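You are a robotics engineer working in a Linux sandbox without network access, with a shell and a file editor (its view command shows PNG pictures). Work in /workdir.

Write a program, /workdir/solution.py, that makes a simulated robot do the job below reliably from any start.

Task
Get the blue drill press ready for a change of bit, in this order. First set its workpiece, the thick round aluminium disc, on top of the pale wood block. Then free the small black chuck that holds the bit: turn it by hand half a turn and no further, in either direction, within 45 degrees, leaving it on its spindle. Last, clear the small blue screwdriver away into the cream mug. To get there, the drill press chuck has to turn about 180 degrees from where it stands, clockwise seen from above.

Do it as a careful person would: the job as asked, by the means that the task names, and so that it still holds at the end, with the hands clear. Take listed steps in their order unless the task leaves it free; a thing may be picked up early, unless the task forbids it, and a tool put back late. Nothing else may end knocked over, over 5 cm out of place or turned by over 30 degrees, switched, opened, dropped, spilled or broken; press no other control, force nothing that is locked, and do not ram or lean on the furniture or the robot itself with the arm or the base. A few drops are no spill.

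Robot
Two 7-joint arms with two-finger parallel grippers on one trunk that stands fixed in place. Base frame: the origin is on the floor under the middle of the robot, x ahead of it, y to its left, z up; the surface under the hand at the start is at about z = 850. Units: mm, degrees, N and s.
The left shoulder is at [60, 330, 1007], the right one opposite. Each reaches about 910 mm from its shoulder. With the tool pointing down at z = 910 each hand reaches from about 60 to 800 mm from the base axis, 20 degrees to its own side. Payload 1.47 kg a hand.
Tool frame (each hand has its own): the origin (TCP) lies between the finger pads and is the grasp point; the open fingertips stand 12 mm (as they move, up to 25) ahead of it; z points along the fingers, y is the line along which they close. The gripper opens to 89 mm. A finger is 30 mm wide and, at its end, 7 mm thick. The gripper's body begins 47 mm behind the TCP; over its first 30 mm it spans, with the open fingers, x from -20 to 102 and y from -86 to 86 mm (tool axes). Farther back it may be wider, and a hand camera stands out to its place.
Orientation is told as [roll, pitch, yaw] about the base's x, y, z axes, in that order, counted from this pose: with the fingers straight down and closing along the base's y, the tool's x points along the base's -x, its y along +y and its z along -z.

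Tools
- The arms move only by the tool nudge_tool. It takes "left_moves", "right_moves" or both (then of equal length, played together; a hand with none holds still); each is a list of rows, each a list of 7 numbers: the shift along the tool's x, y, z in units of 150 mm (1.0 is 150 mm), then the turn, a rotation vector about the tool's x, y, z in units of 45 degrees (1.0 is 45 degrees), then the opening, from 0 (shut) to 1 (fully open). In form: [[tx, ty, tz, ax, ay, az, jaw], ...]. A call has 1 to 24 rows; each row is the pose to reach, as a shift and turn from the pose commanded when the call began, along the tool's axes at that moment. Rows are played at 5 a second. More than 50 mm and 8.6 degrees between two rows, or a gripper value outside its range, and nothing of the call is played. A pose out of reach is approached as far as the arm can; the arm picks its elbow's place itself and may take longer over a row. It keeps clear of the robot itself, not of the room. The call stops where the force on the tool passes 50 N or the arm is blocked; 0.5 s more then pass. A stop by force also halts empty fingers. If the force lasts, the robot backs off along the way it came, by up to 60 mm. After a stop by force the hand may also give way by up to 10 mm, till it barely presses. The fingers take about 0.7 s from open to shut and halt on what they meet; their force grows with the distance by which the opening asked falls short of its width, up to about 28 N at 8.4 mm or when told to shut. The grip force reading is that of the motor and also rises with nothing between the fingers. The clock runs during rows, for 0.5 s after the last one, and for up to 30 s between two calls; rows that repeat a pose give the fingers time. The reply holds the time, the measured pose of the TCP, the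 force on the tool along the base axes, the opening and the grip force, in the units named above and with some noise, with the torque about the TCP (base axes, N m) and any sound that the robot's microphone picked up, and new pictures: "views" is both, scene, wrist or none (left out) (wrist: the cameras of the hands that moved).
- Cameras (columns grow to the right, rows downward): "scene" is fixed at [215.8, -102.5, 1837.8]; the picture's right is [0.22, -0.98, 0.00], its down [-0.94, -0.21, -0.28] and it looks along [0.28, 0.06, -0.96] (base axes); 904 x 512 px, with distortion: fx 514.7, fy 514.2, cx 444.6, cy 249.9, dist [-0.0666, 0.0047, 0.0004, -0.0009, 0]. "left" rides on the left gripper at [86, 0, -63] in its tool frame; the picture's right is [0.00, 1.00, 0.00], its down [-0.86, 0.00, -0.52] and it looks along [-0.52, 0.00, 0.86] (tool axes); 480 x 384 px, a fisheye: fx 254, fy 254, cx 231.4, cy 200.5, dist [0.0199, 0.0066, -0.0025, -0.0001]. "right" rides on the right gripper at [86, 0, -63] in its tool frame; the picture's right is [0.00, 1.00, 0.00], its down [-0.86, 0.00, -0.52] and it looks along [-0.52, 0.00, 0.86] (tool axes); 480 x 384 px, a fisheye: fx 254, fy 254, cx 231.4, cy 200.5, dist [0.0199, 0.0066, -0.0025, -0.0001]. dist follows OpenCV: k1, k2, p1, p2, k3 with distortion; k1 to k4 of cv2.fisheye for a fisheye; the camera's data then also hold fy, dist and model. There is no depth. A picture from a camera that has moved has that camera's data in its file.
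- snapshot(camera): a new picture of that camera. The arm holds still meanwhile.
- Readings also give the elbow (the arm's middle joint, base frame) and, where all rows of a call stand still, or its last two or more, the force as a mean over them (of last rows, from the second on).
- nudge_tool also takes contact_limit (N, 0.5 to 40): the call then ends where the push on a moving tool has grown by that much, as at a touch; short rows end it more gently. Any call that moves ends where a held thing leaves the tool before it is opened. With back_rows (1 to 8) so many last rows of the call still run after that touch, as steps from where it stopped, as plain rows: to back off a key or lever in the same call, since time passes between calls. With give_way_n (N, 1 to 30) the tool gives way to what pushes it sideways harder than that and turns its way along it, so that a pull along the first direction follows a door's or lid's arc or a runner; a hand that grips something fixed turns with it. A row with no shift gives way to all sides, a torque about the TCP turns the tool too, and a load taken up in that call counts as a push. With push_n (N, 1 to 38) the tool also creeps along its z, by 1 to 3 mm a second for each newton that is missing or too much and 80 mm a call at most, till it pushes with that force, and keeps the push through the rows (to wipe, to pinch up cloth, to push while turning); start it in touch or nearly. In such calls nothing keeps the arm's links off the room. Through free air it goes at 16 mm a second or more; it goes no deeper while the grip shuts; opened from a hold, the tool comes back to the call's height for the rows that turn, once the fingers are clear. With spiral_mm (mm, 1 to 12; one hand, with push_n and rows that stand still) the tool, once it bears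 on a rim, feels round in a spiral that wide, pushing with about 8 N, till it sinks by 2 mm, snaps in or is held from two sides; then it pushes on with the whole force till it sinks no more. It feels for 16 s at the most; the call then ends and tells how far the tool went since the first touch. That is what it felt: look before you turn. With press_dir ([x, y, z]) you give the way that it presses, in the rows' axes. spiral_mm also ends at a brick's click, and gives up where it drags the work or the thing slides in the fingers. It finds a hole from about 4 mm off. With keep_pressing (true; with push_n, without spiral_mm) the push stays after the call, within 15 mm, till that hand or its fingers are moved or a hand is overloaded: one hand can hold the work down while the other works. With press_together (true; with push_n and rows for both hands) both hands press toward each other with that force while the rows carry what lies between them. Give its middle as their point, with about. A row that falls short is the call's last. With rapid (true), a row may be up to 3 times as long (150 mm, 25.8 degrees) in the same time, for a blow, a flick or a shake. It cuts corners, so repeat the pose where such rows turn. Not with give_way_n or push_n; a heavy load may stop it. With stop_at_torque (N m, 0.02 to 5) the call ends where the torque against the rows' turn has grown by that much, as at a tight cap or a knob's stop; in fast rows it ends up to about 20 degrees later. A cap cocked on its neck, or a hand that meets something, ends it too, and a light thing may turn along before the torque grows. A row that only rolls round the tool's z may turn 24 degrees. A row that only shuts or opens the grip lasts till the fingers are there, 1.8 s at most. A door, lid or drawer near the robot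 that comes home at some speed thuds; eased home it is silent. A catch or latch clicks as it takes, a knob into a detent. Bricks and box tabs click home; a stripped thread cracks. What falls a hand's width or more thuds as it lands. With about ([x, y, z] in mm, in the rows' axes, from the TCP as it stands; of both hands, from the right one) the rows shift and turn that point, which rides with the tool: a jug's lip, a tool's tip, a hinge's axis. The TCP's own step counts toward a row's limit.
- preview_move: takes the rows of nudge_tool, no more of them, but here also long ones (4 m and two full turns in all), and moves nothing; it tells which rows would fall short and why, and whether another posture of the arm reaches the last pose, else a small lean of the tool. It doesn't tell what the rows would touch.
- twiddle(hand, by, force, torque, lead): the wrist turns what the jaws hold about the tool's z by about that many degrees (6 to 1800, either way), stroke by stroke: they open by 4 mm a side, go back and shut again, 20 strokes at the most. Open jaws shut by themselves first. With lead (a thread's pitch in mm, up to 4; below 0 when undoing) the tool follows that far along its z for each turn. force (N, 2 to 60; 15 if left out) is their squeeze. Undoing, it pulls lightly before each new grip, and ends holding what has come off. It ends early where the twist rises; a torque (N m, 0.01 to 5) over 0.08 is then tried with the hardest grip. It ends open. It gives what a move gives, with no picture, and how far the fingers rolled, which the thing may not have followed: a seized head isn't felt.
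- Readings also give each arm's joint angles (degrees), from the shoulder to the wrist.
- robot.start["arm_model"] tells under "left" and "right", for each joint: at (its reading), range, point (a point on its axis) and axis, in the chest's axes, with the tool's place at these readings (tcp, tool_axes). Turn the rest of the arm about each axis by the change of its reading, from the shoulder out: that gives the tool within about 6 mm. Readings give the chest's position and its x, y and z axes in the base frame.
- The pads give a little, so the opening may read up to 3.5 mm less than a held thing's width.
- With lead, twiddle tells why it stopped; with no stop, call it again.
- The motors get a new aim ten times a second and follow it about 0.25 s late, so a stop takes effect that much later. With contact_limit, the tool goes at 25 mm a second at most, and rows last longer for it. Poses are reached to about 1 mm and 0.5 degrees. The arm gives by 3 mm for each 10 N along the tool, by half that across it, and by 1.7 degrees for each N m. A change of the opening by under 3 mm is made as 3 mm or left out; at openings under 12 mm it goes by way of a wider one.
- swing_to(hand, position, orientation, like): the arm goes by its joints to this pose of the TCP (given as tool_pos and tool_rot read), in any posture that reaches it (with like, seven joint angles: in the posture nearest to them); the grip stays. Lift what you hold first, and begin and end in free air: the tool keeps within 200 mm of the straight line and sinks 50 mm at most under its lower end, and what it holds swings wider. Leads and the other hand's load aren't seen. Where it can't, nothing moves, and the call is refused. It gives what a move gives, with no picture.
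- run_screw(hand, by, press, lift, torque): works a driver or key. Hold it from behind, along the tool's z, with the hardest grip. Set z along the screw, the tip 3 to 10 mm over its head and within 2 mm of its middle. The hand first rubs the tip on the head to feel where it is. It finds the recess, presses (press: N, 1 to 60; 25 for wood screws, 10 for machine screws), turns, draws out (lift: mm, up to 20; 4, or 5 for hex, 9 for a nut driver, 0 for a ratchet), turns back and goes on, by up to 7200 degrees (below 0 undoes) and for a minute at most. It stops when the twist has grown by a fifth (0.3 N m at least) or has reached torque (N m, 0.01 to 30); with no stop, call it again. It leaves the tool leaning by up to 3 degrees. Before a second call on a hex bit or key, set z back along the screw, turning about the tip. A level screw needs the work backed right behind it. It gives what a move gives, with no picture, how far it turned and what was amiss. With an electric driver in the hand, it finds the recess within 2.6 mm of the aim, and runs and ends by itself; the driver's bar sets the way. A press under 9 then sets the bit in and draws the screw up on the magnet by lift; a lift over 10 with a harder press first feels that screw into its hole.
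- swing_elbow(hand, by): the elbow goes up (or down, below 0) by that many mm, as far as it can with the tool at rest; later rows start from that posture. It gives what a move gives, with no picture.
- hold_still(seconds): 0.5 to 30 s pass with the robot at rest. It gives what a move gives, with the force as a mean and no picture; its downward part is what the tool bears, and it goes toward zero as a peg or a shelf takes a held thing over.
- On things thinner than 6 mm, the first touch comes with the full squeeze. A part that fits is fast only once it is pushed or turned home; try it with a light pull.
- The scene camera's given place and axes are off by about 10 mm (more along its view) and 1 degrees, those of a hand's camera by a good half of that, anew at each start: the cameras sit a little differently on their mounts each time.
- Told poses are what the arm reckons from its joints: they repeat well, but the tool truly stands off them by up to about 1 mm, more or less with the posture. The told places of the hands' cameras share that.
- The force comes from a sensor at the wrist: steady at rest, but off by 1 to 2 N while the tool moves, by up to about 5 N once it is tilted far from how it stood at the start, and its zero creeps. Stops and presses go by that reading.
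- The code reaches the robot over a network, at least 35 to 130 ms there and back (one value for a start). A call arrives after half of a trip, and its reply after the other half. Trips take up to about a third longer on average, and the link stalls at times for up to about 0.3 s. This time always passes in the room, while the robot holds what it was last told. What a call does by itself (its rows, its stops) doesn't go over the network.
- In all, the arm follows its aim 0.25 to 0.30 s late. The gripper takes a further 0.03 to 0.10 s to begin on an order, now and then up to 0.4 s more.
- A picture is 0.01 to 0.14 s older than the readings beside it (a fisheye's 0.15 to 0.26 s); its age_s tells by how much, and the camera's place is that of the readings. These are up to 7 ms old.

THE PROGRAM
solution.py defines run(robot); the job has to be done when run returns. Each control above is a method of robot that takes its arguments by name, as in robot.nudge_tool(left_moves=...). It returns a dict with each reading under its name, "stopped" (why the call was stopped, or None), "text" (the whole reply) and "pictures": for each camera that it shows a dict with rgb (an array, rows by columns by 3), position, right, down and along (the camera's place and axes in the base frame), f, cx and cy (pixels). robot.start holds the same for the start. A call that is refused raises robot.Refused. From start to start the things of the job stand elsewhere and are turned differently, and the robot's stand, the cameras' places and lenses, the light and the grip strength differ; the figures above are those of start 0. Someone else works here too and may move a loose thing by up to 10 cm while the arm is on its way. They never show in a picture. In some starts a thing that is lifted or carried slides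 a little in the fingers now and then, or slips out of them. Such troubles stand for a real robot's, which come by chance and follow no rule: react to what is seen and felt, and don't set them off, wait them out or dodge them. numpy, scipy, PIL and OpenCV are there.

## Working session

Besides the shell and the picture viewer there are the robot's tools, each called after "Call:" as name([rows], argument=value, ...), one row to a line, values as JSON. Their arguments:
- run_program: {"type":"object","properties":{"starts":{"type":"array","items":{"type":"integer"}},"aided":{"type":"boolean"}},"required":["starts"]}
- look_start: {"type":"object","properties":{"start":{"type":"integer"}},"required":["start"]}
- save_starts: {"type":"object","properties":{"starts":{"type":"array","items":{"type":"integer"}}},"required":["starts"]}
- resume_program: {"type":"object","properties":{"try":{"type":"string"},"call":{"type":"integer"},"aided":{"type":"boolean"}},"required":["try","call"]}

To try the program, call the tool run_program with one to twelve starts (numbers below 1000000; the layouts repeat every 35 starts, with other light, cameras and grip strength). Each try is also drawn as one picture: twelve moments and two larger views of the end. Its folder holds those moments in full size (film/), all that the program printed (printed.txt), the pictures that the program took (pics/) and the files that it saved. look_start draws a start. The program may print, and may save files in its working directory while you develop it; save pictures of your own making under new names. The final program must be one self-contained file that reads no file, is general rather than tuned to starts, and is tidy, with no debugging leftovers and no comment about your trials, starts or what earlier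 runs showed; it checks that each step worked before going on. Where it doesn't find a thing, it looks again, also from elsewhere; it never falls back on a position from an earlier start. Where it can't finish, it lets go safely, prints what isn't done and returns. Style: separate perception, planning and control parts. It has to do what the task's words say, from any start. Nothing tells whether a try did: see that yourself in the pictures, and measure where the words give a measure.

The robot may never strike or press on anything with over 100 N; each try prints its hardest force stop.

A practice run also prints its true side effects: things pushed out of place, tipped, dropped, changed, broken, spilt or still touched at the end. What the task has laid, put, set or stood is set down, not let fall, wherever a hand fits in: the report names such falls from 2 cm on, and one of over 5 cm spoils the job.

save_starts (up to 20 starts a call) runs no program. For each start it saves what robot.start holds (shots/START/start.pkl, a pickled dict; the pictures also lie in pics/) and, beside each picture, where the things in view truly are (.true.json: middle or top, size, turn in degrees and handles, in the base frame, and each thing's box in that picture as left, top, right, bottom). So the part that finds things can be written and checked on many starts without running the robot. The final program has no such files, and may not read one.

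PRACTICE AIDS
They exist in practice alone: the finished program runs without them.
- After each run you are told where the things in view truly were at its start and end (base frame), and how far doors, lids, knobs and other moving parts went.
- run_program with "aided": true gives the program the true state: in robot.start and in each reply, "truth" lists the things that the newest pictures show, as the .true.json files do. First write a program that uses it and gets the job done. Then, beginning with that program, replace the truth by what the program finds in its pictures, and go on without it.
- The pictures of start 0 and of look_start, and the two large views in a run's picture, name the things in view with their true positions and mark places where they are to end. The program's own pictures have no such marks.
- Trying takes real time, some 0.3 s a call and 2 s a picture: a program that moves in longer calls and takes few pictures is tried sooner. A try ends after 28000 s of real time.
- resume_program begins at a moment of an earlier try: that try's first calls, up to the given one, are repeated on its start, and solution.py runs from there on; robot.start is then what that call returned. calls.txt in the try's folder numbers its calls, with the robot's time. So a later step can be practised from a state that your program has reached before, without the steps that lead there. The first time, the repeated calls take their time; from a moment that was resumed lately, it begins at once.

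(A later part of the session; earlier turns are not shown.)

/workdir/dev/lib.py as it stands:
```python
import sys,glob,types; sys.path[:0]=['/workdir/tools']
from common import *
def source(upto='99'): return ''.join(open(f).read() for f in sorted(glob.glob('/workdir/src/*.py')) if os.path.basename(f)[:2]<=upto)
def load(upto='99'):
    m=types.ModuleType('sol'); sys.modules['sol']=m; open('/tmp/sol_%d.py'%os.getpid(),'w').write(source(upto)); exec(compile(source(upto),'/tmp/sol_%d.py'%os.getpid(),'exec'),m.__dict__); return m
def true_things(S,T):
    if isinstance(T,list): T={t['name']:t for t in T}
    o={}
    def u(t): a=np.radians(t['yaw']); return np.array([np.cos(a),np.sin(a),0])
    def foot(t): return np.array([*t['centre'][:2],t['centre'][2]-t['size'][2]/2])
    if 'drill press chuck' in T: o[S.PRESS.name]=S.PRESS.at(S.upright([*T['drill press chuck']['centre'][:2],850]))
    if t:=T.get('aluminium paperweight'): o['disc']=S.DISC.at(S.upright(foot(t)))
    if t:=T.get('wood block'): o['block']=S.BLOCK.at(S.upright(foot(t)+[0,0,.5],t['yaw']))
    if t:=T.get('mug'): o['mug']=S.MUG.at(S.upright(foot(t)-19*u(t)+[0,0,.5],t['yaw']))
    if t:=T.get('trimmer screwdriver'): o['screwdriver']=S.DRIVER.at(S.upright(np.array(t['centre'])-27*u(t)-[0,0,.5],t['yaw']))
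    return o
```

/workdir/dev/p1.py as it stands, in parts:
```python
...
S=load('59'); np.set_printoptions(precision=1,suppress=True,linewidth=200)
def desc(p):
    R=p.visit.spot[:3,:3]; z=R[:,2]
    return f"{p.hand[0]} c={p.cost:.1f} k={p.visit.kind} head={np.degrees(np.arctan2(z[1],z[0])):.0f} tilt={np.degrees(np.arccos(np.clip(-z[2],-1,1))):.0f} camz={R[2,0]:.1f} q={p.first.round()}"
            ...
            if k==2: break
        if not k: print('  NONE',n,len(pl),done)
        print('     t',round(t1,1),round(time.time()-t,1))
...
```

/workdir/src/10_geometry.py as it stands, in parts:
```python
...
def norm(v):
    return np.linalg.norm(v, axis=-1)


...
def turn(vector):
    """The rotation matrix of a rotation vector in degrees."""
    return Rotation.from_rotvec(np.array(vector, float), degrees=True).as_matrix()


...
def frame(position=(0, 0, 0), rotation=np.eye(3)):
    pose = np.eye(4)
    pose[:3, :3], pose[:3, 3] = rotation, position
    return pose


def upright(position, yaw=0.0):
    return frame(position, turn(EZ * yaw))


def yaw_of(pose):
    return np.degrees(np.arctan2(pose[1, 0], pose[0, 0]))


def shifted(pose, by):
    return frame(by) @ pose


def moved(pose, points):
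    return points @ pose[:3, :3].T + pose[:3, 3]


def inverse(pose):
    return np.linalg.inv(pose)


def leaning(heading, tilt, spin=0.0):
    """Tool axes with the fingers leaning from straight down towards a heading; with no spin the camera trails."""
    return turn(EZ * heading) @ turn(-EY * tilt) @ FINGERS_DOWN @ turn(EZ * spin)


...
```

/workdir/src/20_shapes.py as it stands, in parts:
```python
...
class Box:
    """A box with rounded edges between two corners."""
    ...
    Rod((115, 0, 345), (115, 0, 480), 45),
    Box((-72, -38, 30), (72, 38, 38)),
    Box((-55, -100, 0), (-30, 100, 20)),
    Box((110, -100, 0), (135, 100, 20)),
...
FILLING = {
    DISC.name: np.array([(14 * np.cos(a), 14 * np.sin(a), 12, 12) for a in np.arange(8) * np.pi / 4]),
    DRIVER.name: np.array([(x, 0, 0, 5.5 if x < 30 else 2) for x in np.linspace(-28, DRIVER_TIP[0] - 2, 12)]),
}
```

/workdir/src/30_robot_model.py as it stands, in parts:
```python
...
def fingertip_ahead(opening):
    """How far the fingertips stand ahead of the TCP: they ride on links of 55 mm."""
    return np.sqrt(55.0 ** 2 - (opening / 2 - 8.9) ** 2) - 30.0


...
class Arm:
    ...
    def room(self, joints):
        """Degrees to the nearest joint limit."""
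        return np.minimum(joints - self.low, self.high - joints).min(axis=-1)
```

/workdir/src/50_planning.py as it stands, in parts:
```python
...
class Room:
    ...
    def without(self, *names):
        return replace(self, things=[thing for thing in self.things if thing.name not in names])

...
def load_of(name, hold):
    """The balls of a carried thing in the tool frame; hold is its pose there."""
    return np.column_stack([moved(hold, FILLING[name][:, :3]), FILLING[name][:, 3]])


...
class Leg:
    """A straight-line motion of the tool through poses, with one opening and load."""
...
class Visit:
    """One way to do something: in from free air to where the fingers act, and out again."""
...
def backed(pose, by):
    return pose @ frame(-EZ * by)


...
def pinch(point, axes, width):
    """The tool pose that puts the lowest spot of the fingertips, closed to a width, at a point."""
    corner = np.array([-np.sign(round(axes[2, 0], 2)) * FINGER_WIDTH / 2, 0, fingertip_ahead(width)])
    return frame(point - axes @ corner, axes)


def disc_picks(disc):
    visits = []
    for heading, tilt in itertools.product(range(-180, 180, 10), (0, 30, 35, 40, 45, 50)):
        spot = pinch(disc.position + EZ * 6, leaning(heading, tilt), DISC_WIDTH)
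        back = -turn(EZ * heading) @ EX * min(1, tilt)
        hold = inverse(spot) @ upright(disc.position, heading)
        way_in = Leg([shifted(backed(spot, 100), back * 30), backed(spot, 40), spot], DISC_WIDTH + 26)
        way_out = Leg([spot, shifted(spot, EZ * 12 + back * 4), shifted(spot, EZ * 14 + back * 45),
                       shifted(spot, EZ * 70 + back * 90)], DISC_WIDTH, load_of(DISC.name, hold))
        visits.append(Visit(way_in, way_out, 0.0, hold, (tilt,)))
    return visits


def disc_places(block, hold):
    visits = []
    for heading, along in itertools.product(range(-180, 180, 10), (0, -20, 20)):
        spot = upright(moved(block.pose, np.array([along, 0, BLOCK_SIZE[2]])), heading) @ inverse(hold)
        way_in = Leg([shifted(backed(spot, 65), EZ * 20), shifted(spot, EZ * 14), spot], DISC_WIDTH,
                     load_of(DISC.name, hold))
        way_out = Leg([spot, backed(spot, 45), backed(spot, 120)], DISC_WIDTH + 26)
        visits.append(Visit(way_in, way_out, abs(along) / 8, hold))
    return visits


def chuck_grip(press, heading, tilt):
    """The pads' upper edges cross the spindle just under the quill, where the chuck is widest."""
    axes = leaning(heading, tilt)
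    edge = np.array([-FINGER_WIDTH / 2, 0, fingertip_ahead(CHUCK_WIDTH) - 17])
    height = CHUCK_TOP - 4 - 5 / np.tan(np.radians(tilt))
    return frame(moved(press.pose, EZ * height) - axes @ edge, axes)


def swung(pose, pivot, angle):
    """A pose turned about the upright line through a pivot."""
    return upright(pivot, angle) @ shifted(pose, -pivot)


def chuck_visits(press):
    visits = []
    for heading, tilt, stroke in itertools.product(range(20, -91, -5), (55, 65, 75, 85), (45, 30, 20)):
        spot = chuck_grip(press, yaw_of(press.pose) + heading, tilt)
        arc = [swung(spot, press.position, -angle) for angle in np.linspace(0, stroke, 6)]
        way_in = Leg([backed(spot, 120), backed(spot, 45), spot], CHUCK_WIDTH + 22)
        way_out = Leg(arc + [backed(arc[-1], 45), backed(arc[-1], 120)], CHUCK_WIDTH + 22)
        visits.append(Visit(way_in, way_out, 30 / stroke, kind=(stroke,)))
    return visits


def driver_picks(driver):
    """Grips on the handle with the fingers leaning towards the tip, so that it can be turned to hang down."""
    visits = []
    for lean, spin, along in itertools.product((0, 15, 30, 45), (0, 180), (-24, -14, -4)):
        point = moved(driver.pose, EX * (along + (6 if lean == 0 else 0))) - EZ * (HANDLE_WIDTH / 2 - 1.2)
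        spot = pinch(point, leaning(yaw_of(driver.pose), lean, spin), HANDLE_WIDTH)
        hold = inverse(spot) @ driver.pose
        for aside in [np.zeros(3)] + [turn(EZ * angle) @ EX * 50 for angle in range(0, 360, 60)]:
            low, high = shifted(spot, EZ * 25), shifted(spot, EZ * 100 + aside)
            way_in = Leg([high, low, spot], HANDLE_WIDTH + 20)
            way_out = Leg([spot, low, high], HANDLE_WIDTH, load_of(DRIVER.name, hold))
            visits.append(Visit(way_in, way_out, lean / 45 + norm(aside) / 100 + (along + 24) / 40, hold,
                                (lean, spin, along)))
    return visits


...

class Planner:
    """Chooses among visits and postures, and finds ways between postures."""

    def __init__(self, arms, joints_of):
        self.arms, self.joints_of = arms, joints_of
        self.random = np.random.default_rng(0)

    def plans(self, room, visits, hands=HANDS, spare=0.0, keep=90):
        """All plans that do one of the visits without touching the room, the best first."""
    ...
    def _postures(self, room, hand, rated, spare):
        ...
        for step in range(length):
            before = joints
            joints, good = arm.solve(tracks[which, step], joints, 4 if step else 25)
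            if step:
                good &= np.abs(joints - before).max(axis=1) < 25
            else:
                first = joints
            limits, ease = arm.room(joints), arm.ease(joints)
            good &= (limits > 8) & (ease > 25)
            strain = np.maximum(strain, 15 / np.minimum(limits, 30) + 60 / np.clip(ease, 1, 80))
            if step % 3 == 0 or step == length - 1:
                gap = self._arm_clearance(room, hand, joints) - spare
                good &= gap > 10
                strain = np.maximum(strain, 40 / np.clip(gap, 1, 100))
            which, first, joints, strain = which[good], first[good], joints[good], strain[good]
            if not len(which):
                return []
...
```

```bash
cd /workdir; python3 - <<'E'
s=open('src/20_shapes.py').read()
s=s.replace('''    Box((-72, -38, 30), (72, 38, 38)),
''','''    Box((-72, -38, 30), (72, -33, 38)),
    Box((-72, 33, 30), (72, 38, 38)),
    Box((-72, -38, 30), (-67, 38, 38)),
    Box((67, -38, 30), (72, 38, 38)),
''')
s=s.replace("(14 * np.cos(a), 14 * np.sin(a), 12, 12)","(15 * np.cos(a), 15 * np.sin(a), 12, 10)")
s=s.replace("5.5 if x < 30 else 2","4.5 if x < 30 else 1.5")
open('src/20_shapes.py','w').write(s)
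s=open('src/50_planning.py').read()
s=s.replace("(0, 30, 35, 40, 45, 50))","(0, 25, 45, 50, 55))")
s=s.replace("keep=90","keep=200")
s=s.replace("itertools.product((0, 15, 30, 45), (0, 180)","itertools.product((-30, -15, 0, 15, 30, 45), (0, 180)")
s=s.replace("lean / 45 +","abs(lean - 15) / 30 +")
s=s.replace("range(20, -91, -5), (55, 65, 75, 85), (45, 30, 20))","range(20, -91, -5), (50, 60, 70, 80), (45, 30, 20, 15))")
open('src/50_planning.py','w').write(s)
E
python3 dev/p1.py $(seq 0 17) > out/p1a.txt & python3 dev/p1.py $(seq 18 34) > out/p1b.txt; wait; cat out/p1a.txt out/p1b.txt | grep -v '^     t' | awk '/^==/{print;d=0;s=0;next} /NONE/{print;next} /disc/{if(!d++)print;next} /screw/{if(!s++)print;next} {print}' | sed 's/q=\[[^]]*\]//g' | cut -c1-170
```

```text
== 0 [ 690. -130.  850.]
   disc 251 r c=4.4 k=(50,) head=-20 tilt=50 camz=-0.8  -> 518 r c=3.3 k=() head=-60 tilt=50 camz=-0.8 
   screwdriver 102 r c=6.7 k=(15, 180, -24) head=-29 tilt=15 camz=0.3  -> 430 r c=5.6 k=() head=0 tilt=75 camz=-1.0 
   chuck 829 r c=5.0 k=(30,) head=-25 tilt=70 camz=-0.9  1.8
== 1 [ 790. -130.  850.]
   disc 151 r c=4.3 k=(50,) head=-20 tilt=50 camz=-0.8  -> 414 r c=3.5 k=() head=-40 tilt=50 camz=-0.8 
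   screwdriver 1931 l c=3.5 k=(15, 0, -24) head=23 tilt=15 camz=-0.3  -> 1065 l c=5.5 k=() head=-90 tilt=55 camz=0.8 
   chuck 609 r c=5.6 k=(30,) head=-15 tilt=80 camz=-1.0  1.7
== 2 [640.  20. 850.]
   disc 180 r c=4.0 k=(50,) head=-20 tilt=50 camz=-0.8  -> 533 r c=3.4 k=() head=-60 tilt=50 camz=-0.8 
   screwdriver 3665 l c=3.2 k=(15, 0, -24) head=23 tilt=15 camz=-0.3  -> 991 l c=5.5 k=() head=-90 tilt=55 camz=0.8 
   chuck 550 r c=5.7 k=(20,) head=-15 tilt=80 camz=-1.0  1.7
== 3 [ 640. -130.  850.]
   disc 287 r c=4.3 k=(50,) head=-20 tilt=50 camz=-0.8  -> 473 r c=3.4 k=() head=-60 tilt=50 camz=-0.8 
   screwdriver 332 l c=5.0 k=(0, 180, -24) head=0 tilt=0 camz=0.0  -> 579 l c=6.1 k=() head=90 tilt=70 camz=-0.9 
   chuck 852 r c=4.8 k=(30,) head=-25 tilt=70 camz=-0.9  1.9
== 4 [ 790. -130.  850.]
   disc 150 r c=4.4 k=(50,) head=-20 tilt=50 camz=-0.8  -> 541 r c=3.3 k=() head=-60 tilt=50 camz=-0.8 
   screwdriver 460 l c=6.3 k=(-30, 0, -24) head=6 tilt=30 camz=0.5  -> 80 l c=8.9 k=() head=75 tilt=100 camz=1.0 
   chuck 607 r c=5.6 k=(30,) head=-15 tilt=80 camz=-1.0  1.7
== 5 [ 790. -130.  850.]
   disc 152 r c=4.3 k=(50,) head=-20 tilt=50 camz=-0.8  -> 266 r c=4.1 k=() head=60 tilt=50 camz=-0.8 
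  NONE screwdriver 134 {('right', (-30, 180, -14)), ('left', (-30, 180, -4)), ('left', (-30, 180, -24)), ('right', (-30, 180, -24)), ('right', (-30, 180, -4)), ('left', (
   chuck 606 r c=5.6 k=(30,) head=-15 tilt=80 camz=-1.0  1.7
== 6 [ 640. -180.  850.]
   disc 275 r c=4.4 k=(50,) head=-20 tilt=50 camz=-0.8  -> 509 r c=3.4 k=() head=-70 tilt=50 camz=-0.8 
   screwdriver 3314 r c=3.8 k=(15, 180, -14) head=80 tilt=15 camz=0.3  -> 183 r c=8.4 k=() head=0 tilt=55 camz=-0.8 
   chuck 955 r c=4.8 k=(30,) head=-30 tilt=70 camz=-0.9  1.7
== 7 [ 640. -180.  850.]
   disc 275 r c=4.4 k=(50,) head=-20 tilt=50 camz=-0.8  -> 498 r c=3.3 k=() head=-100 tilt=50 camz=-0.8 
   screwdriver 3488 r c=3.3 k=(15, 180, -24) head=116 tilt=15 camz=0.3  -> 518 r c=5.5 k=() head=0 tilt=55 camz=-0.8 
   chuck 966 r c=4.8 k=(30,) head=-30 tilt=70 camz=-0.9  1.8
== 8 [740. -80. 850.]
   disc 187 r c=4.2 k=(50,) head=-20 tilt=50 camz=-0.8  -> 372 r c=3.9 k=() head=-40 tilt=50 camz=-0.8 
   screwdriver 3621 r c=3.2 k=(15, 0, -24) head=-63 tilt=15 camz=-0.3  -> 410 r c=5.8 k=() head=75 tilt=75 camz=1.0 
   chuck 702 r c=5.5 k=(30,) head=-15 tilt=80 camz=-1.0  1.7
== 9 [640. -80. 850.]
   disc 265 r c=4.2 k=(50,) head=-20 tilt=50 camz=-0.8  -> 498 r c=3.3 k=() head=-100 tilt=50 camz=-0.8 
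   screwdriver 3335 r c=3.4 k=(15, 0, -24) head=-107 tilt=15 camz=-0.3  -> 384 r c=5.7 k=() head=105 tilt=65 camz=0.9 
   chuck 734 r c=5.2 k=(30,) head=-25 tilt=70 camz=-0.9  1.7
== 10 [690. -30. 850.]
   disc 214 r c=4.1 k=(50,) head=-20 tilt=50 camz=-0.8  -> 371 r c=3.8 k=() head=-20 tilt=50 camz=-0.8 
   screwdriver 3314 l c=3.2 k=(15, 0, -24) head=55 tilt=15 camz=-0.3  -> 1019 l c=5.4 k=() head=-75 tilt=55 camz=0.8 
   chuck 594 r c=5.5 k=(30,) head=-15 tilt=80 camz=-1.0  1.6
== 11 [690. -80. 850.]
   disc 226 r c=4.2 k=(50,) head=-20 tilt=50 camz=-0.8  -> 541 r c=3.3 k=() head=-30 tilt=50 camz=-0.8 
   screwdriver 2599 r c=3.6 k=(15, 0, -24) head=-16 tilt=15 camz=-0.3  -> 267 r c=6.0 k=() head=90 tilt=75 camz=1.0 
   chuck 701 r c=5.3 k=(30,) head=-20 tilt=70 camz=-0.9  1.7
== 12 [840. -80. 850.]
   disc 89 r c=4.4 k=(50,) head=-20 tilt=50 camz=-0.8  -> 508 r c=3.3 k=() head=-70 tilt=50 camz=-0.8 
   screwdriver 3389 l c=3.1 k=(15, 0, -24) head=10 tilt=15 camz=-0.3  -> 882 l c=5.6 k=() head=-60 tilt=55 camz=0.8 
   chuck 258 r c=6.3 k=(20,) head=-15 tilt=80 camz=-1.0  1.5
== 13 [740. -80. 850.]
   disc 187 r c=4.2 k=(50,) head=-20 tilt=50 camz=-0.8  -> 465 r c=3.3 k=() head=-60 tilt=50 camz=-0.8 
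   screwdriver 1984 l c=3.4 k=(15, 180, -24) head=-85 tilt=15 camz=0.3  -> 966 l c=5.3 k=() head=60 tilt=55 camz=-0.8 
   chuck 701 r c=5.5 k=(30,) head=-15 tilt=80 camz=-1.0  1.8
== 14 [ 690. -130.  850.]
   disc 250 r c=4.3 k=(50,) head=-20 tilt=50 camz=-0.8  -> 577 r c=3.3 k=() head=-70 tilt=50 camz=-0.8 
   screwdriver 2956 l c=3.1 k=(15, 180, -24) head=-143 tilt=15 camz=0.3  -> 975 l c=5.3 k=() head=75 tilt=55 camz=-0.8 
   chuck 842 r c=5.0 k=(30,) head=-25 tilt=70 camz=-0.9  1.8
== 15 [740.  20. 850.]
   disc 112 r c=4.7 k=(55,) head=-10 tilt=55 camz=-0.8  -> 485 r c=3.6 k=() head=-40 tilt=55 camz=-0.8 
  NONE screwdriver 0 set()
   chuck 366 l c=5.7 k=(30,) head=-45 tilt=70 camz=-0.9  1.3
== 16 [ 640. -180.  850.]
   disc 275 l c=4.4 k=(50,) head=-20 tilt=50 camz=-0.8  -> 240 l c=3.6 k=() head=-20 tilt=50 camz=-0.8 
   screwdriver 2781 r c=3.3 k=(15, 0, -24) head=-47 tilt=15 camz=-0.3  -> 511 r c=5.6 k=() head=90 tilt=55 camz=0.8 
   chuck 963 r c=4.9 k=(30,) head=-30 tilt=70 camz=-0.9  1.9
== 17 [740. -80. 850.]
   disc 188 r c=4.3 k=(50,) head=-20 tilt=50 camz=-0.8  -> 448 r c=3.4 k=() head=-50 tilt=50 camz=-0.8 
   screwdriver 3782 r c=3.3 k=(15, 0, -24) head=-68 tilt=15 camz=-0.3  -> 162 r c=6.0 k=() head=75 tilt=75 camz=1.0 
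   chuck 708 r c=5.5 k=(30,) head=-15 tilt=80 camz=-1.0  1.7
== 18 [640.  20. 850.]
   disc 182 r c=3.9 k=(50,) head=-20 tilt=50 camz=-0.8  -> 524 r c=3.3 k=() head=-60 tilt=50 camz=-0.8 
   screwdriver 281 l c=5.1 k=(15, 0, -14) head=53 tilt=15 camz=-0.3  -> 27 l c=9.5 k=() head=30 tilt=55 camz=0.8 
   chuck 567 r c=5.6 k=(20,) head=-15 tilt=80 camz=-1.0  1.7
== 19 [ 640. -130.  850.]
   disc 287 r c=4.3 k=(50,) head=-20 tilt=50 camz=-0.8  -> 502 r c=3.3 k=() head=-60 tilt=50 camz=-0.8 
   screwdriver 490 l c=8.1 k=(0, 180, -24) head=0 tilt=0 camz=0.0  -> 556 l c=6.0 k=() head=90 tilt=70 camz=-0.9 
   chuck 856 r c=4.8 k=(30,) head=-25 tilt=70 camz=-0.9  1.8
== 20 [790. -30. 850.]
   disc 158 r c=4.2 k=(50,) head=-20 tilt=50 camz=-0.8  -> 202 r c=4.0 k=() head=70 tilt=50 camz=-0.8 
  NONE screwdriver 0 set()
   chuck 580 l c=5.8 k=(30,) head=-45 tilt=70 camz=-0.9  1.7
== 21 [ 640. -130.  850.]
   disc 240 r c=4.3 k=(50,) head=-20 tilt=50 camz=-0.8  -> 470 r c=3.4 k=() head=-80 tilt=50 camz=-0.8 
   screwdriver 3022 l c=3.2 k=(15, 0, -24) head=14 tilt=15 camz=-0.3  -> 401 l c=6.0 k=() head=30 tilt=55 camz=0.8 
   chuck 671 r c=4.9 k=(30,) head=-25 tilt=70 camz=-0.9  1.4
== 22 [ 740. -180.  850.]
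   disc 221 l c=4.5 k=(50,) head=-20 tilt=50 camz=-0.8  -> 304 l c=3.4 k=() head=-10 tilt=50 camz=-0.8 
   screwdriver 1494 r c=4.3 k=(15, 180, -24) head=15 tilt=15 camz=0.3  -> 457 r c=5.6 k=() head=0 tilt=75 camz=-1.0 
   chuck 777 r c=5.1 k=(30,) head=-25 tilt=70 camz=-0.9  1.8
== 23 [690. -30. 850.]
   disc 196 r c=4.1 k=(50,) head=-20 tilt=50 camz=-0.8  -> 427 r c=3.3 k=() head=-40 tilt=50 camz=-0.8 
   screwdriver 2307 r c=3.4 k=(15, 0, -24) head=-19 tilt=15 camz=-0.3  -> 163 r c=6.1 k=() head=15 tilt=55 camz=0.8 
   chuck 526 r c=5.5 k=(30,) head=-15 tilt=80 camz=-1.0  1.6
== 24 [640.  20. 850.]
   disc 181 r c=3.9 k=(50,) head=-20 tilt=50 camz=-0.8  -> 582 r c=3.3 k=() head=-70 tilt=50 camz=-0.8 
   screwdriver 3424 l c=3.3 k=(15, 0, -24) head=33 tilt=15 camz=-0.3  -> 979 l c=5.5 k=() head=-90 tilt=55 camz=0.8 
   chuck 547 r c=5.6 k=(20,) head=-15 tilt=80 camz=-1.0  1.6
== 25 [840. -80. 850.]
   disc 91 r c=4.5 k=(50,) head=-20 tilt=50 camz=-0.8  -> 556 r c=3.3 k=() head=-40 tilt=50 camz=-0.8 
   screwdriver 1371 r c=3.5 k=(15, 0, -24) head=-46 tilt=15 camz=-0.3  -> 166 r c=6.1 k=() head=75 tilt=75 camz=1.0 
   chuck 266 r c=6.3 k=(20,) head=-15 tilt=80 camz=-1.0  1.4
== 26 [ 690. -130.  850.]
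   disc 94 r c=6.5 k=(45,) head=-20 tilt=45 camz=-0.7  -> 205 r c=4.1 k=() head=70 tilt=45 camz=-0.7 
   screwdriver 418 r c=9.7 k=(0, 0, -24) head=0 tilt=0 camz=0.0  -> 378 r c=6.8 k=() head=-30 tilt=70 camz=0.9 
   chuck 219 r c=6.3 k=(20,) head=-10 tilt=80 camz=-1.0  0.7
== 27 [ 790. -130.  850.]
   disc 150 r c=4.3 k=(50,) head=-20 tilt=50 camz=-0.8  -> 369 r c=4.0 k=() head=80 tilt=50 camz=-0.8 
   screwdriver 3042 r c=3.5 k=(15, 180, -24) head=164 tilt=15 camz=0.3  -> 449 r c=5.6 k=() head=0 tilt=75 camz=-1.0 
   chuck 601 r c=5.6 k=(30,) head=-15 tilt=80 camz=-1.0  1.6
== 28 [740.  20. 850.]
   disc 155 r c=4.2 k=(50,) head=-20 tilt=50 camz=-0.8  -> 655 r c=3.3 k=() head=-70 tilt=50 camz=-0.8 
   screwdriver 2211 r c=3.7 k=(15, 0, -24) head=-70 tilt=15 camz=-0.3  -> 47 r c=6.5 k=() head=15 tilt=75 camz=1.0 
   chuck 577 l c=5.9 k=(30,) head=-40 tilt=70 camz=-0.9  1.5
== 29 [640.  20. 850.]
   disc 142 r c=4.0 k=(50,) head=-20 tilt=50 camz=-0.8  -> 494 r c=3.3 k=() head=-50 tilt=50 camz=-0.8 
   screwdriver 1404 l c=8.4 k=(15, 0, -14) head=41 tilt=15 camz=-0.3  -> 429 l c=8.3 k=() head=-90 tilt=55 camz=0.8 
   chuck 551 r c=5.7 k=(20,) head=-15 tilt=80 camz=-1.0  1.6
== 30 [840. -80. 850.]
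   disc 90 r c=4.4 k=(50,) head=-20 tilt=50 camz=-0.8  -> 401 r c=3.4 k=() head=-60 tilt=50 camz=-0.8 
   screwdriver 1166 l c=4.2 k=(30, 180, -24) head=-86 tilt=30 camz=0.5  -> 717 l c=3.8 k=() head=60 tilt=60 camz=-0.9 
   chuck 265 r c=6.3 k=(20,) head=-15 tilt=80 camz=-1.0  1.4
== 31 [740.  20. 850.]
   disc 132 r c=4.1 k=(50,) head=-20 tilt=50 camz=-0.8  -> 548 r c=3.3 k=() head=-60 tilt=50 camz=-0.8 
   screwdriver 3517 r c=3.1 k=(15, 0, -24) head=-25 tilt=15 camz=-0.3  -> 110 r c=6.3 k=() head=15 tilt=65 camz=0.9 
   chuck 376 r c=6.0 k=(20,) head=-15 tilt=80 camz=-1.0  1.2
== 32 [ 790. -130.  850.]
   disc 150 r c=4.3 k=(50,) head=-20 tilt=50 camz=-0.8  -> 585 r c=3.3 k=() head=-60 tilt=50 camz=-0.8 
   screwdriver 2960 l c=3.8 k=(0, 180, -24) head=0 tilt=0 camz=0.0  -> 584 l c=6.1 k=() head=60 tilt=70 camz=-0.9 
   chuck 602 r c=5.5 k=(30,) head=-15 tilt=80 camz=-1.0  1.7
== 33 [ 690. -130.  850.]
   disc 250 r c=4.4 k=(50,) head=-20 tilt=50 camz=-0.8  -> 516 r c=3.3 k=() head=-60 tilt=50 camz=-0.8 
   screwdriver 3571 r c=3.4 k=(15, 180, -24) head=98 tilt=15 camz=0.3  -> 347 r c=5.8 k=() head=15 tilt=75 camz=-1.0 
   chuck 840 r c=5.1 k=(30,) head=-25 tilt=70 camz=-0.9  1.9
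== 34 [890. -30. 850.]
  NONE disc 0 set()
   screwdriver 2104 l c=3.4 k=(15, 180, -24) head=-105 tilt=15 camz=0.3  -> 340 l c=5.8 k=() head=30 tilt=75 camz=-1.0 
   chuck 3 l c=10.1 k=(15,) head=-10 tilt=70 camz=-0.9  0.7
```

```bash
cd /workdir; python3 - <<'E'
s=open('src/50_planning.py').read()
a=s.index('def disc_picks'); b=s.index('class Planner')
s=s[:a]+'''def disc_picks(disc):
    """Grips across the disc, from above or leaning in under the spindle, with the camera low or high."""
    visits = []
    leans = ((0, 0), (25, 0), (45, 0), (50, 0), (55, 0), (45, 180), (70, 180), (76, 180))
    for heading, (tilt, spin) in itertools.product(range(-180, 180, 10), leans):
        spot = pinch(disc.position + EZ * 6, leaning(heading, tilt, spin), DISC_WIDTH)
        back = -turn(EZ * heading) @ EX * min(1, tilt)
        hold = inverse(spot) @ upright(disc.position, heading)
        way_in = Leg([shifted(spot, EZ * 70 + back * 110), shifted(backed(spot, 45), EZ * 5), spot], DISC_WIDTH + 26)
        way_out = Leg([spot, shifted(spot, EZ * 12 + back * 4), shifted(spot, EZ * 14 + back * 45),
                       shifted(spot, EZ * 45 + back * 100)], DISC_WIDTH, load_of(DISC.name, hold))
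        visits.append(Visit(way_in, way_out, 0.0, hold, (tilt, spin)))
    return visits


def set_downs(name, hold, width, poses, cost=0.0):
    """Visits that lower a held thing straight down into any of these poses."""
    visits = []
    for pose in poses:
        spot = pose @ inverse(hold)
        way_in = Leg([shifted(backed(spot, 50), EZ * 30), shifted(spot, EZ * 14), spot], width, load_of(name, hold))
        way_out = Leg([spot, shifted(backed(spot, 45), EZ * 5), shifted(backed(spot, 100), EZ * 40)], width + 24)
        visits.append(Visit(way_in, way_out, cost, hold))
    return visits


def disc_places(block, hold):
    visits = []
    for along in (0, -20, 20):
        point = moved(block.pose, np.array([along, 0, BLOCK_SIZE[2]]))
        poses = [upright(point, heading) for heading in range(-180, 180, 10)]
        visits += set_downs(DISC.name, hold, DISC_WIDTH, poses, abs(along) / 8)
    return visits


def chuck_grip(press, heading, tilt, spin):
    """The pads' upper edges cross the spindle just under the quill, where the chuck is widest."""
    axes = leaning(heading, tilt, spin)
    edge = np.array([np.sign(axes[2, 0]) * FINGER_WIDTH / 2, 0, fingertip_ahead(CHUCK_WIDTH) - 17])
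    height = CHUCK_TOP - 4 - 5 / np.tan(np.radians(tilt))
    return frame(moved(press.pose, EZ * height) - axes @ edge, axes)


def swung(pose, pivot, angle):
    """A pose turned about the upright line through a pivot."""
    return upright(pivot, angle) @ shifted(pose, -pivot)


def chuck_visits(press):
    """Strokes of the hand round the spindle, clockwise seen from above."""
    visits = []
    leans = ((50, 0), (60, 0), (70, 0), (80, 0), (90, 180))
    for heading, (tilt, spin), stroke in itertools.product(range(20, -91, -5), leans, (45, 30, 20, 15)):
        spot = chuck_grip(press, yaw_of(press.pose) + heading, tilt, spin)
        arc = [swung(spot, press.position, -angle) for angle in np.linspace(0, stroke, 6)]
        way_in = Leg([backed(spot, 120), backed(spot, 45), spot], CHUCK_WIDTH + 22)
        way_out = Leg(arc + [backed(arc[-1], 45), backed(arc[-1], 120)], CHUCK_WIDTH + 22)
        visits.append(Visit(way_in, way_out, 60 / stroke, kind=(stroke,)))
    return visits


def driver_picks(driver, cramped=False):
    """Grips near the handle's end, leaning towards the tip; where it is cramped, any grip that gets it out."""
    visits = []
    leans, spots = (0, 15, 30, 45), (-22, -12)
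    if cramped:
        leans, spots = (-45, -30, -15, 0, 15, 30, 45, 60), (-22, -5, 10, 25)
    for lean, spin, along in itertools.product(leans, (0, 180), spots):
        point = moved(driver.pose, EX * (along + (6 if lean == 0 else 0))) - EZ * (HANDLE_WIDTH / 2 - 1.2)
        spot = pinch(point, leaning(yaw_of(driver.pose), lean, spin), HANDLE_WIDTH)
        hold = inverse(spot) @ driver.pose
        for aside in [np.zeros(3)] + [turn(EZ * angle) @ EX * 90 for angle in range(0, 360, 45)]:
            way = [shifted(spot, EZ * 90 + aside), shifted(spot, EZ * 30 + aside * 0.7), shifted(spot, EZ * 20), spot]
            cost = abs(lean - 20) / 30 + norm(aside) / 150 + (along + 22) / 40
            visits.append(Visit(Leg(way, HANDLE_WIDTH + (12 if cramped else 18)),
                                Leg(way[::-1], HANDLE_WIDTH, load_of(DRIVER.name, hold)), cost, hold, (lean, spin, along)))
    return visits


def driver_places(mug, hold):
    """The screwdriver goes tip first to the mug's floor, upright or slanting a little."""
    visits = []
    for heading, slant, off in itertools.product(range(-180, 180, 15), (0, 10, 20), (0, -8, 8)):
        ahead = turn(EZ * heading) @ EX
        axes = turn(EZ * heading) @ turn(EY * (90 + slant))
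        tip = mug.position + EZ * MUG_FLOOR + ahead * (off + slant * 0.8)
        spot = frame(tip - axes @ DRIVER_TIP, axes) @ inverse(hold)
        above = shifted(spot, -axes[:, 0] * (MUG_HEIGHT + 20) / np.cos(np.radians(slant)))
        way_in = Leg([shifted(above, EZ * 10 - ahead * 30), above, spot], HANDLE_WIDTH, load_of(DRIVER.name, hold))
        way_out = Leg([spot, backed(spot, 40), shifted(backed(spot, 90), EZ * 50)], HANDLE_WIDTH + 20)
        visits.append(Visit(way_in, way_out, slant / 20 + abs(off) / 16, hold))
    return visits


'''+s[b:]
s=s.replace("(ease > 25)","(ease > 18)").replace("< 720]","< 730]")
open('src/50_planning.py','w').write(s)
s=open('dev/p1.py').read()
s=s.replace("if not k: print('  NONE',n,len(pl),done)","if not k: pl=P.plans(room.without(n),S.driver_picks(T['screwdriver'],True)); print('  NONE',n,len(done),'cramped',len(pl),pl and desc(pl[0]))")
open('dev/p1.py','w').write(s)
E
cat > dev/pall.sh <<'E'
python3 dev/p1.py $(seq 0 17) > out/p1a.txt & python3 dev/p1.py $(seq 18 34) > out/p1b.txt; wait; cat out/p1a.txt out/p1b.txt | grep -v '^     t' | awk '/^==/{printf "\n%s",$2;d=0;s=0;next} /NONE/{printf "%s",$0;next} /disc/{if(!d++)printf "%s",$0;next} /screw/{if(!s++)printf "%s",$0;next} {printf "%s",$0}' | sed 's/q=\[[^]]*\]//g; s/camz=[-0-9.]*//g; s/k=()//g; s/  */ /g; s/screwdriver/| scr/; s/chuck/| ch/; s/head=/h/g; s/tilt=/t/g; s/c=//g; s/k=//g'
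E
export OMP_NUM_THREADS=1; bash dev/pall.sh
```

```text
0 disc 388 r 4.4 (50, 0) h-20 t50 -> 577 r 3.3 h-60 t50 | scr 199 l 6.2 (15, 180, -22) h-29 t15 -> 160 l 7.0 h60 t75 | ch 1181 r 6.0 (30,) h-25 t70 2.5
1 disc 288 r 4.3 (50, 0) h-20 t50 -> 438 r 3.5 h-40 t50 | scr 1379 l 3.7 (15, 0, -22) h23 t15 -> 209 l 7.3 h-60 t75 | ch 938 r 6.6 (30,) h-15 t80 2.4
2 disc 329 r 4.0 (50, 0) h-20 t50 -> 583 r 3.4 h-60 t50 | scr 2067 l 3.4 (15, 0, -22) h23 t15 -> 118 l 7.2 h-75 t75 | ch 818 r 6.8 (30,) h-10 t80 2.3
3 disc 451 r 4.3 (50, 0) h-20 t50 -> 524 r 3.4 h-60 t50 | scr 254 r 4.9 (0, 0, -22) h0 t0 -> 29 r 7.9 h90 t90 | ch 1200 r 5.8 (45,) h-15 t80 2.4
4 disc 294 r 4.3 (50, 0) h-20 t50 -> 567 r 3.3 h-60 t50 NONE | scr 0 cramped 1407 l 5.9 (-30, 180, -22) h6 t30 | ch 940 r 6.6 (30,) h-15 t80 2.4
5 disc 297 r 4.3 (50, 0) h-20 t50 -> 256 r 4.1 h60 t50 NONE | scr 0 cramped 1158 r 6.0 (-30, 180, 10) h-35 t30 | ch 903 r 6.6 (30,) h-15 t80 2.4
6 disc 364 r 4.4 (50, 0) h-20 t50 -> 528 r 3.3 h-70 t50 | scr 1164 l 4.3 (15, 0, -22) h80 t15 -> 149 l 6.9 h-120 t75 | ch 1439 r 5.5 (45,) h-20 t70 2.6
7 disc 415 r 4.4 (50, 0) h-20 t50 -> 529 r 3.3 h-100 t50 | scr 1168 r 3.4 (15, 180, -22) h116 t15 -> 100 r 7.2 h0 t75 | ch 1426 r 5.5 (45,) h-20 t70 2.6
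8 disc 332 r 4.2 (50, 0) h-20 t50 -> 408 r 3.9 h-40 t50 | scr 2271 r 3.4 (15, 0, -22) h-63 t15 -> 91 r 7.5 h75 t75 | ch 1068 r 6.5 (30,) h-15 t80 2.5
9 disc 415 r 4.2 (50, 0) h-20 t50 -> 547 r 3.3 h-110 t50 | scr 1899 r 3.6 (15, 0, -22) h-107 t15 -> 54 r 7.4 h90 t75 | ch 1078 r 6.2 (30,) h-25 t70 2.5
10 disc 364 r 4.1 (50, 0) h-20 t50 -> 406 r 3.9 h-20 t50 | scr 1766 l 3.4 (15, 0, -22) h55 t15 -> 210 l 7.1 h-60 t75 | ch 927 r 6.5 (30,) h-15 t80 2.4
11 disc 375 r 4.2 (50, 0) h-20 t50 -> 569 r 3.3 h-30 t50 | scr 1143 r 3.7 (15, 0, -22) h-16 t15 -> 46 r 7.8 h90 t75 | ch 1030 r 6.3 (30,) h-20 t70 2.3
12 disc 207 r 4.4 (50, 0) h-20 t50 -> 528 r 3.3 h-70 t50 | scr 2214 l 3.3 (15, 0, -22) h10 t15 -> 188 l 7.3 h-60 t75 | ch 535 r 7.3 (30,) h0 t90 2.1
13 disc 313 r 4.2 (50, 0) h-20 t50 -> 529 r 3.3 h-60 t50 | scr 760 l 3.6 (15, 180, -22) h-85 t15 -> 196 l 7.0 h75 t75 | ch 1057 r 6.5 (30,) h-15 t80 2.4
14 disc 389 r 4.3 (50, 0) h-20 t50 -> 568 r 3.3 h-70 t50 | scr 1795 l 3.2 (15, 180, -22) h-143 t15 -> 170 l 7.0 h75 t75 | ch 1253 r 6.0 (30,) h-25 t70 2.4
15 disc 142 r 4.7 (55, 0) h-10 t55 -> 502 r 3.6 h-40 t55 NONE | scr 0 cramped 31 r 6.6 (60, 180, -22) h91 t60 | ch 505 l 6.7 (30,) h-45 t70 1.4
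16 disc 413 l 4.4 (50, 0) h-20 t50 -> 275 l 3.6 h-20 t50 | scr 1187 r 3.4 (15, 0, -22) h-47 t15 -> 79 r 7.3 h90 t75 | ch 1392 r 5.6 (45,) h-20 t70 2.3
17 disc 330 r 4.2 (50, 0) h-20 t50 -> 485 r 3.4 h-50 t50 | scr 2366 r 3.4 (15, 0, -22) h-68 t15 -> 50 r 8.3 h60 t75 | ch 1096 r 6.5 (30,) h-15 t80 2.3
18 disc 331 r 3.9 (50, 0) h-20 t50 -> 572 r 3.3 h-60 t50 NONE | scr 4 cramped 716 l 4.6 (15, 0, -5) h53 t15 | ch 886 r 6.7 (30,) h-10 t80 2.4
19 disc 452 r 4.3 (50, 0) h-20 t50 -> 575 r 3.3 h-60 t50 | scr 220 l 8.9 (45, 180, -22) h-146 t45 -> 478 l 3.2 h75 t45 | ch 1194 r 5.8 (45,) h-15 t80 2.5
20 disc 296 r 4.2 (50, 0) h-20 t50 -> 205 r 4.0 h60 t50 NONE | scr 0 cramped 564 l 6.2 (0, 0, 25) h0 t0 | ch 927 l 6.8 (30,) h-45 t70 2.4
21 disc 344 r 4.3 (50, 0) h-20 t50 -> 576 r 3.4 h-80 t50 | scr 2090 l 3.4 (15, 0, -22) h14 t15 -> 103 l 7.7 h30 t75 | ch 974 r 5.9 (30,) h-25 t70 1.8
22 disc 370 l 4.5 (50, 0) h-20 t50 -> 343 l 3.4 h-10 t50 | scr 946 l 4.4 (30, 0, -22) h15 t30 -> 471 l 3.9 h-90 t60 | ch 1169 r 6.1 (30,) h-25 t70 2.5
23 disc 293 r 4.1 (50, 0) h-20 t50 -> 504 r 3.3 h-40 t50 | scr 1113 r 3.6 (15, 0, -22) h-19 t15 -> 25 r 8.1 h-15 t75 | ch 833 r 6.5 (30,) h-15 t80 2.2
24 disc 331 r 3.9 (50, 0) h-20 t50 -> 585 r 3.3 h-80 t50 | scr 2214 l 3.5 (15, 0, -22) h33 t15 -> 84 l 9.5 h-60 t75 | ch 819 r 6.7 (30,) h-10 t80 2.4
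25 disc 209 r 4.5 (50, 0) h-20 t50 -> 611 r 3.4 h-40 t50 | scr 1183 r 3.7 (15, 0, -22) h-46 t15 -> 56 r 8.2 h75 t75 | ch 550 r 7.3 (30,) h0 t90 2.3
26 disc 112 l 5.5 (76, 180) h10 t76 -> 48 l 5.5 h-20 t76 | scr 140 r 8.4 (0, 0, -22) h0 t0 -> 34 r 8.3 h-30 t90 | ch 388 r 7.8 (30,) h0 t90 1.0
27 disc 276 r 4.3 (50, 0) h-20 t50 -> 409 r 4.0 h80 t50 | scr 1054 r 3.6 (15, 180, -22) h164 t15 -> 104 r 7.4 h-15 t75 | ch 878 r 6.6 (30,) h-15 t80 2.3
28 disc 273 r 4.2 (50, 0) h-20 t50 -> 722 r 3.3 h-70 t50 | scr 1486 l 3.8 (30, 180, -22) h-70 t30 -> 136 l 4.5 h15 t60 | ch 972 l 6.8 (45,) h-10 t90 2.3
29 disc 229 r 4.0 (50, 0) h-20 t50 -> 518 r 3.3 h-60 t50 NONE | scr 8 cramped 2814 l 4.5 (15, 0, 10) h41 t15 | ch 826 r 6.7 (30,) h-10 t80 2.3
30 disc 211 r 4.3 (50, 0) h-20 t50 -> 457 r 3.4 h-60 t50 | scr 794 l 4.1 (30, 180, -22) h-86 t30 -> 398 l 4.0 h60 t60 | ch 548 r 7.3 (30,) h0 t90 2.1
31 disc 260 r 4.1 (50, 0) h-20 t50 -> 597 r 3.3 h-60 t50 | scr 1908 r 3.3 (15, 0, -22) h-25 t15 -> 35 r 8.2 h30 t75 | ch 686 l 6.9 (45,) h-10 t90 1.7
32 disc 283 r 4.3 (50, 0) h-20 t50 -> 636 r 3.2 h-60 t50 | scr 890 l 4.2 (15, 180, -22) h-172 t15 -> 201 l 7.0 h60 t75 | ch 888 r 6.5 (30,) h-15 t80 2.2
33 disc 390 r 4.4 (50, 0) h-20 t50 -> 561 r 3.3 h-60 t50 | scr 2008 r 3.5 (15, 180, -22) h98 t15 -> 71 r 7.6 h15 t75 | ch 1252 r 6.1 (30,) h-25 t70 2.4
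34 disc 33 r 5.1 (70, 180) h0 t70 -> 449 r 4.1 h-50 t70 | scr 1185 l 3.5 (15, 180, -22) h-105 t15 -> 72 l 7.6 h15 t75 | ch 36 r 9.1 (15,) h0 t90 0.8
```

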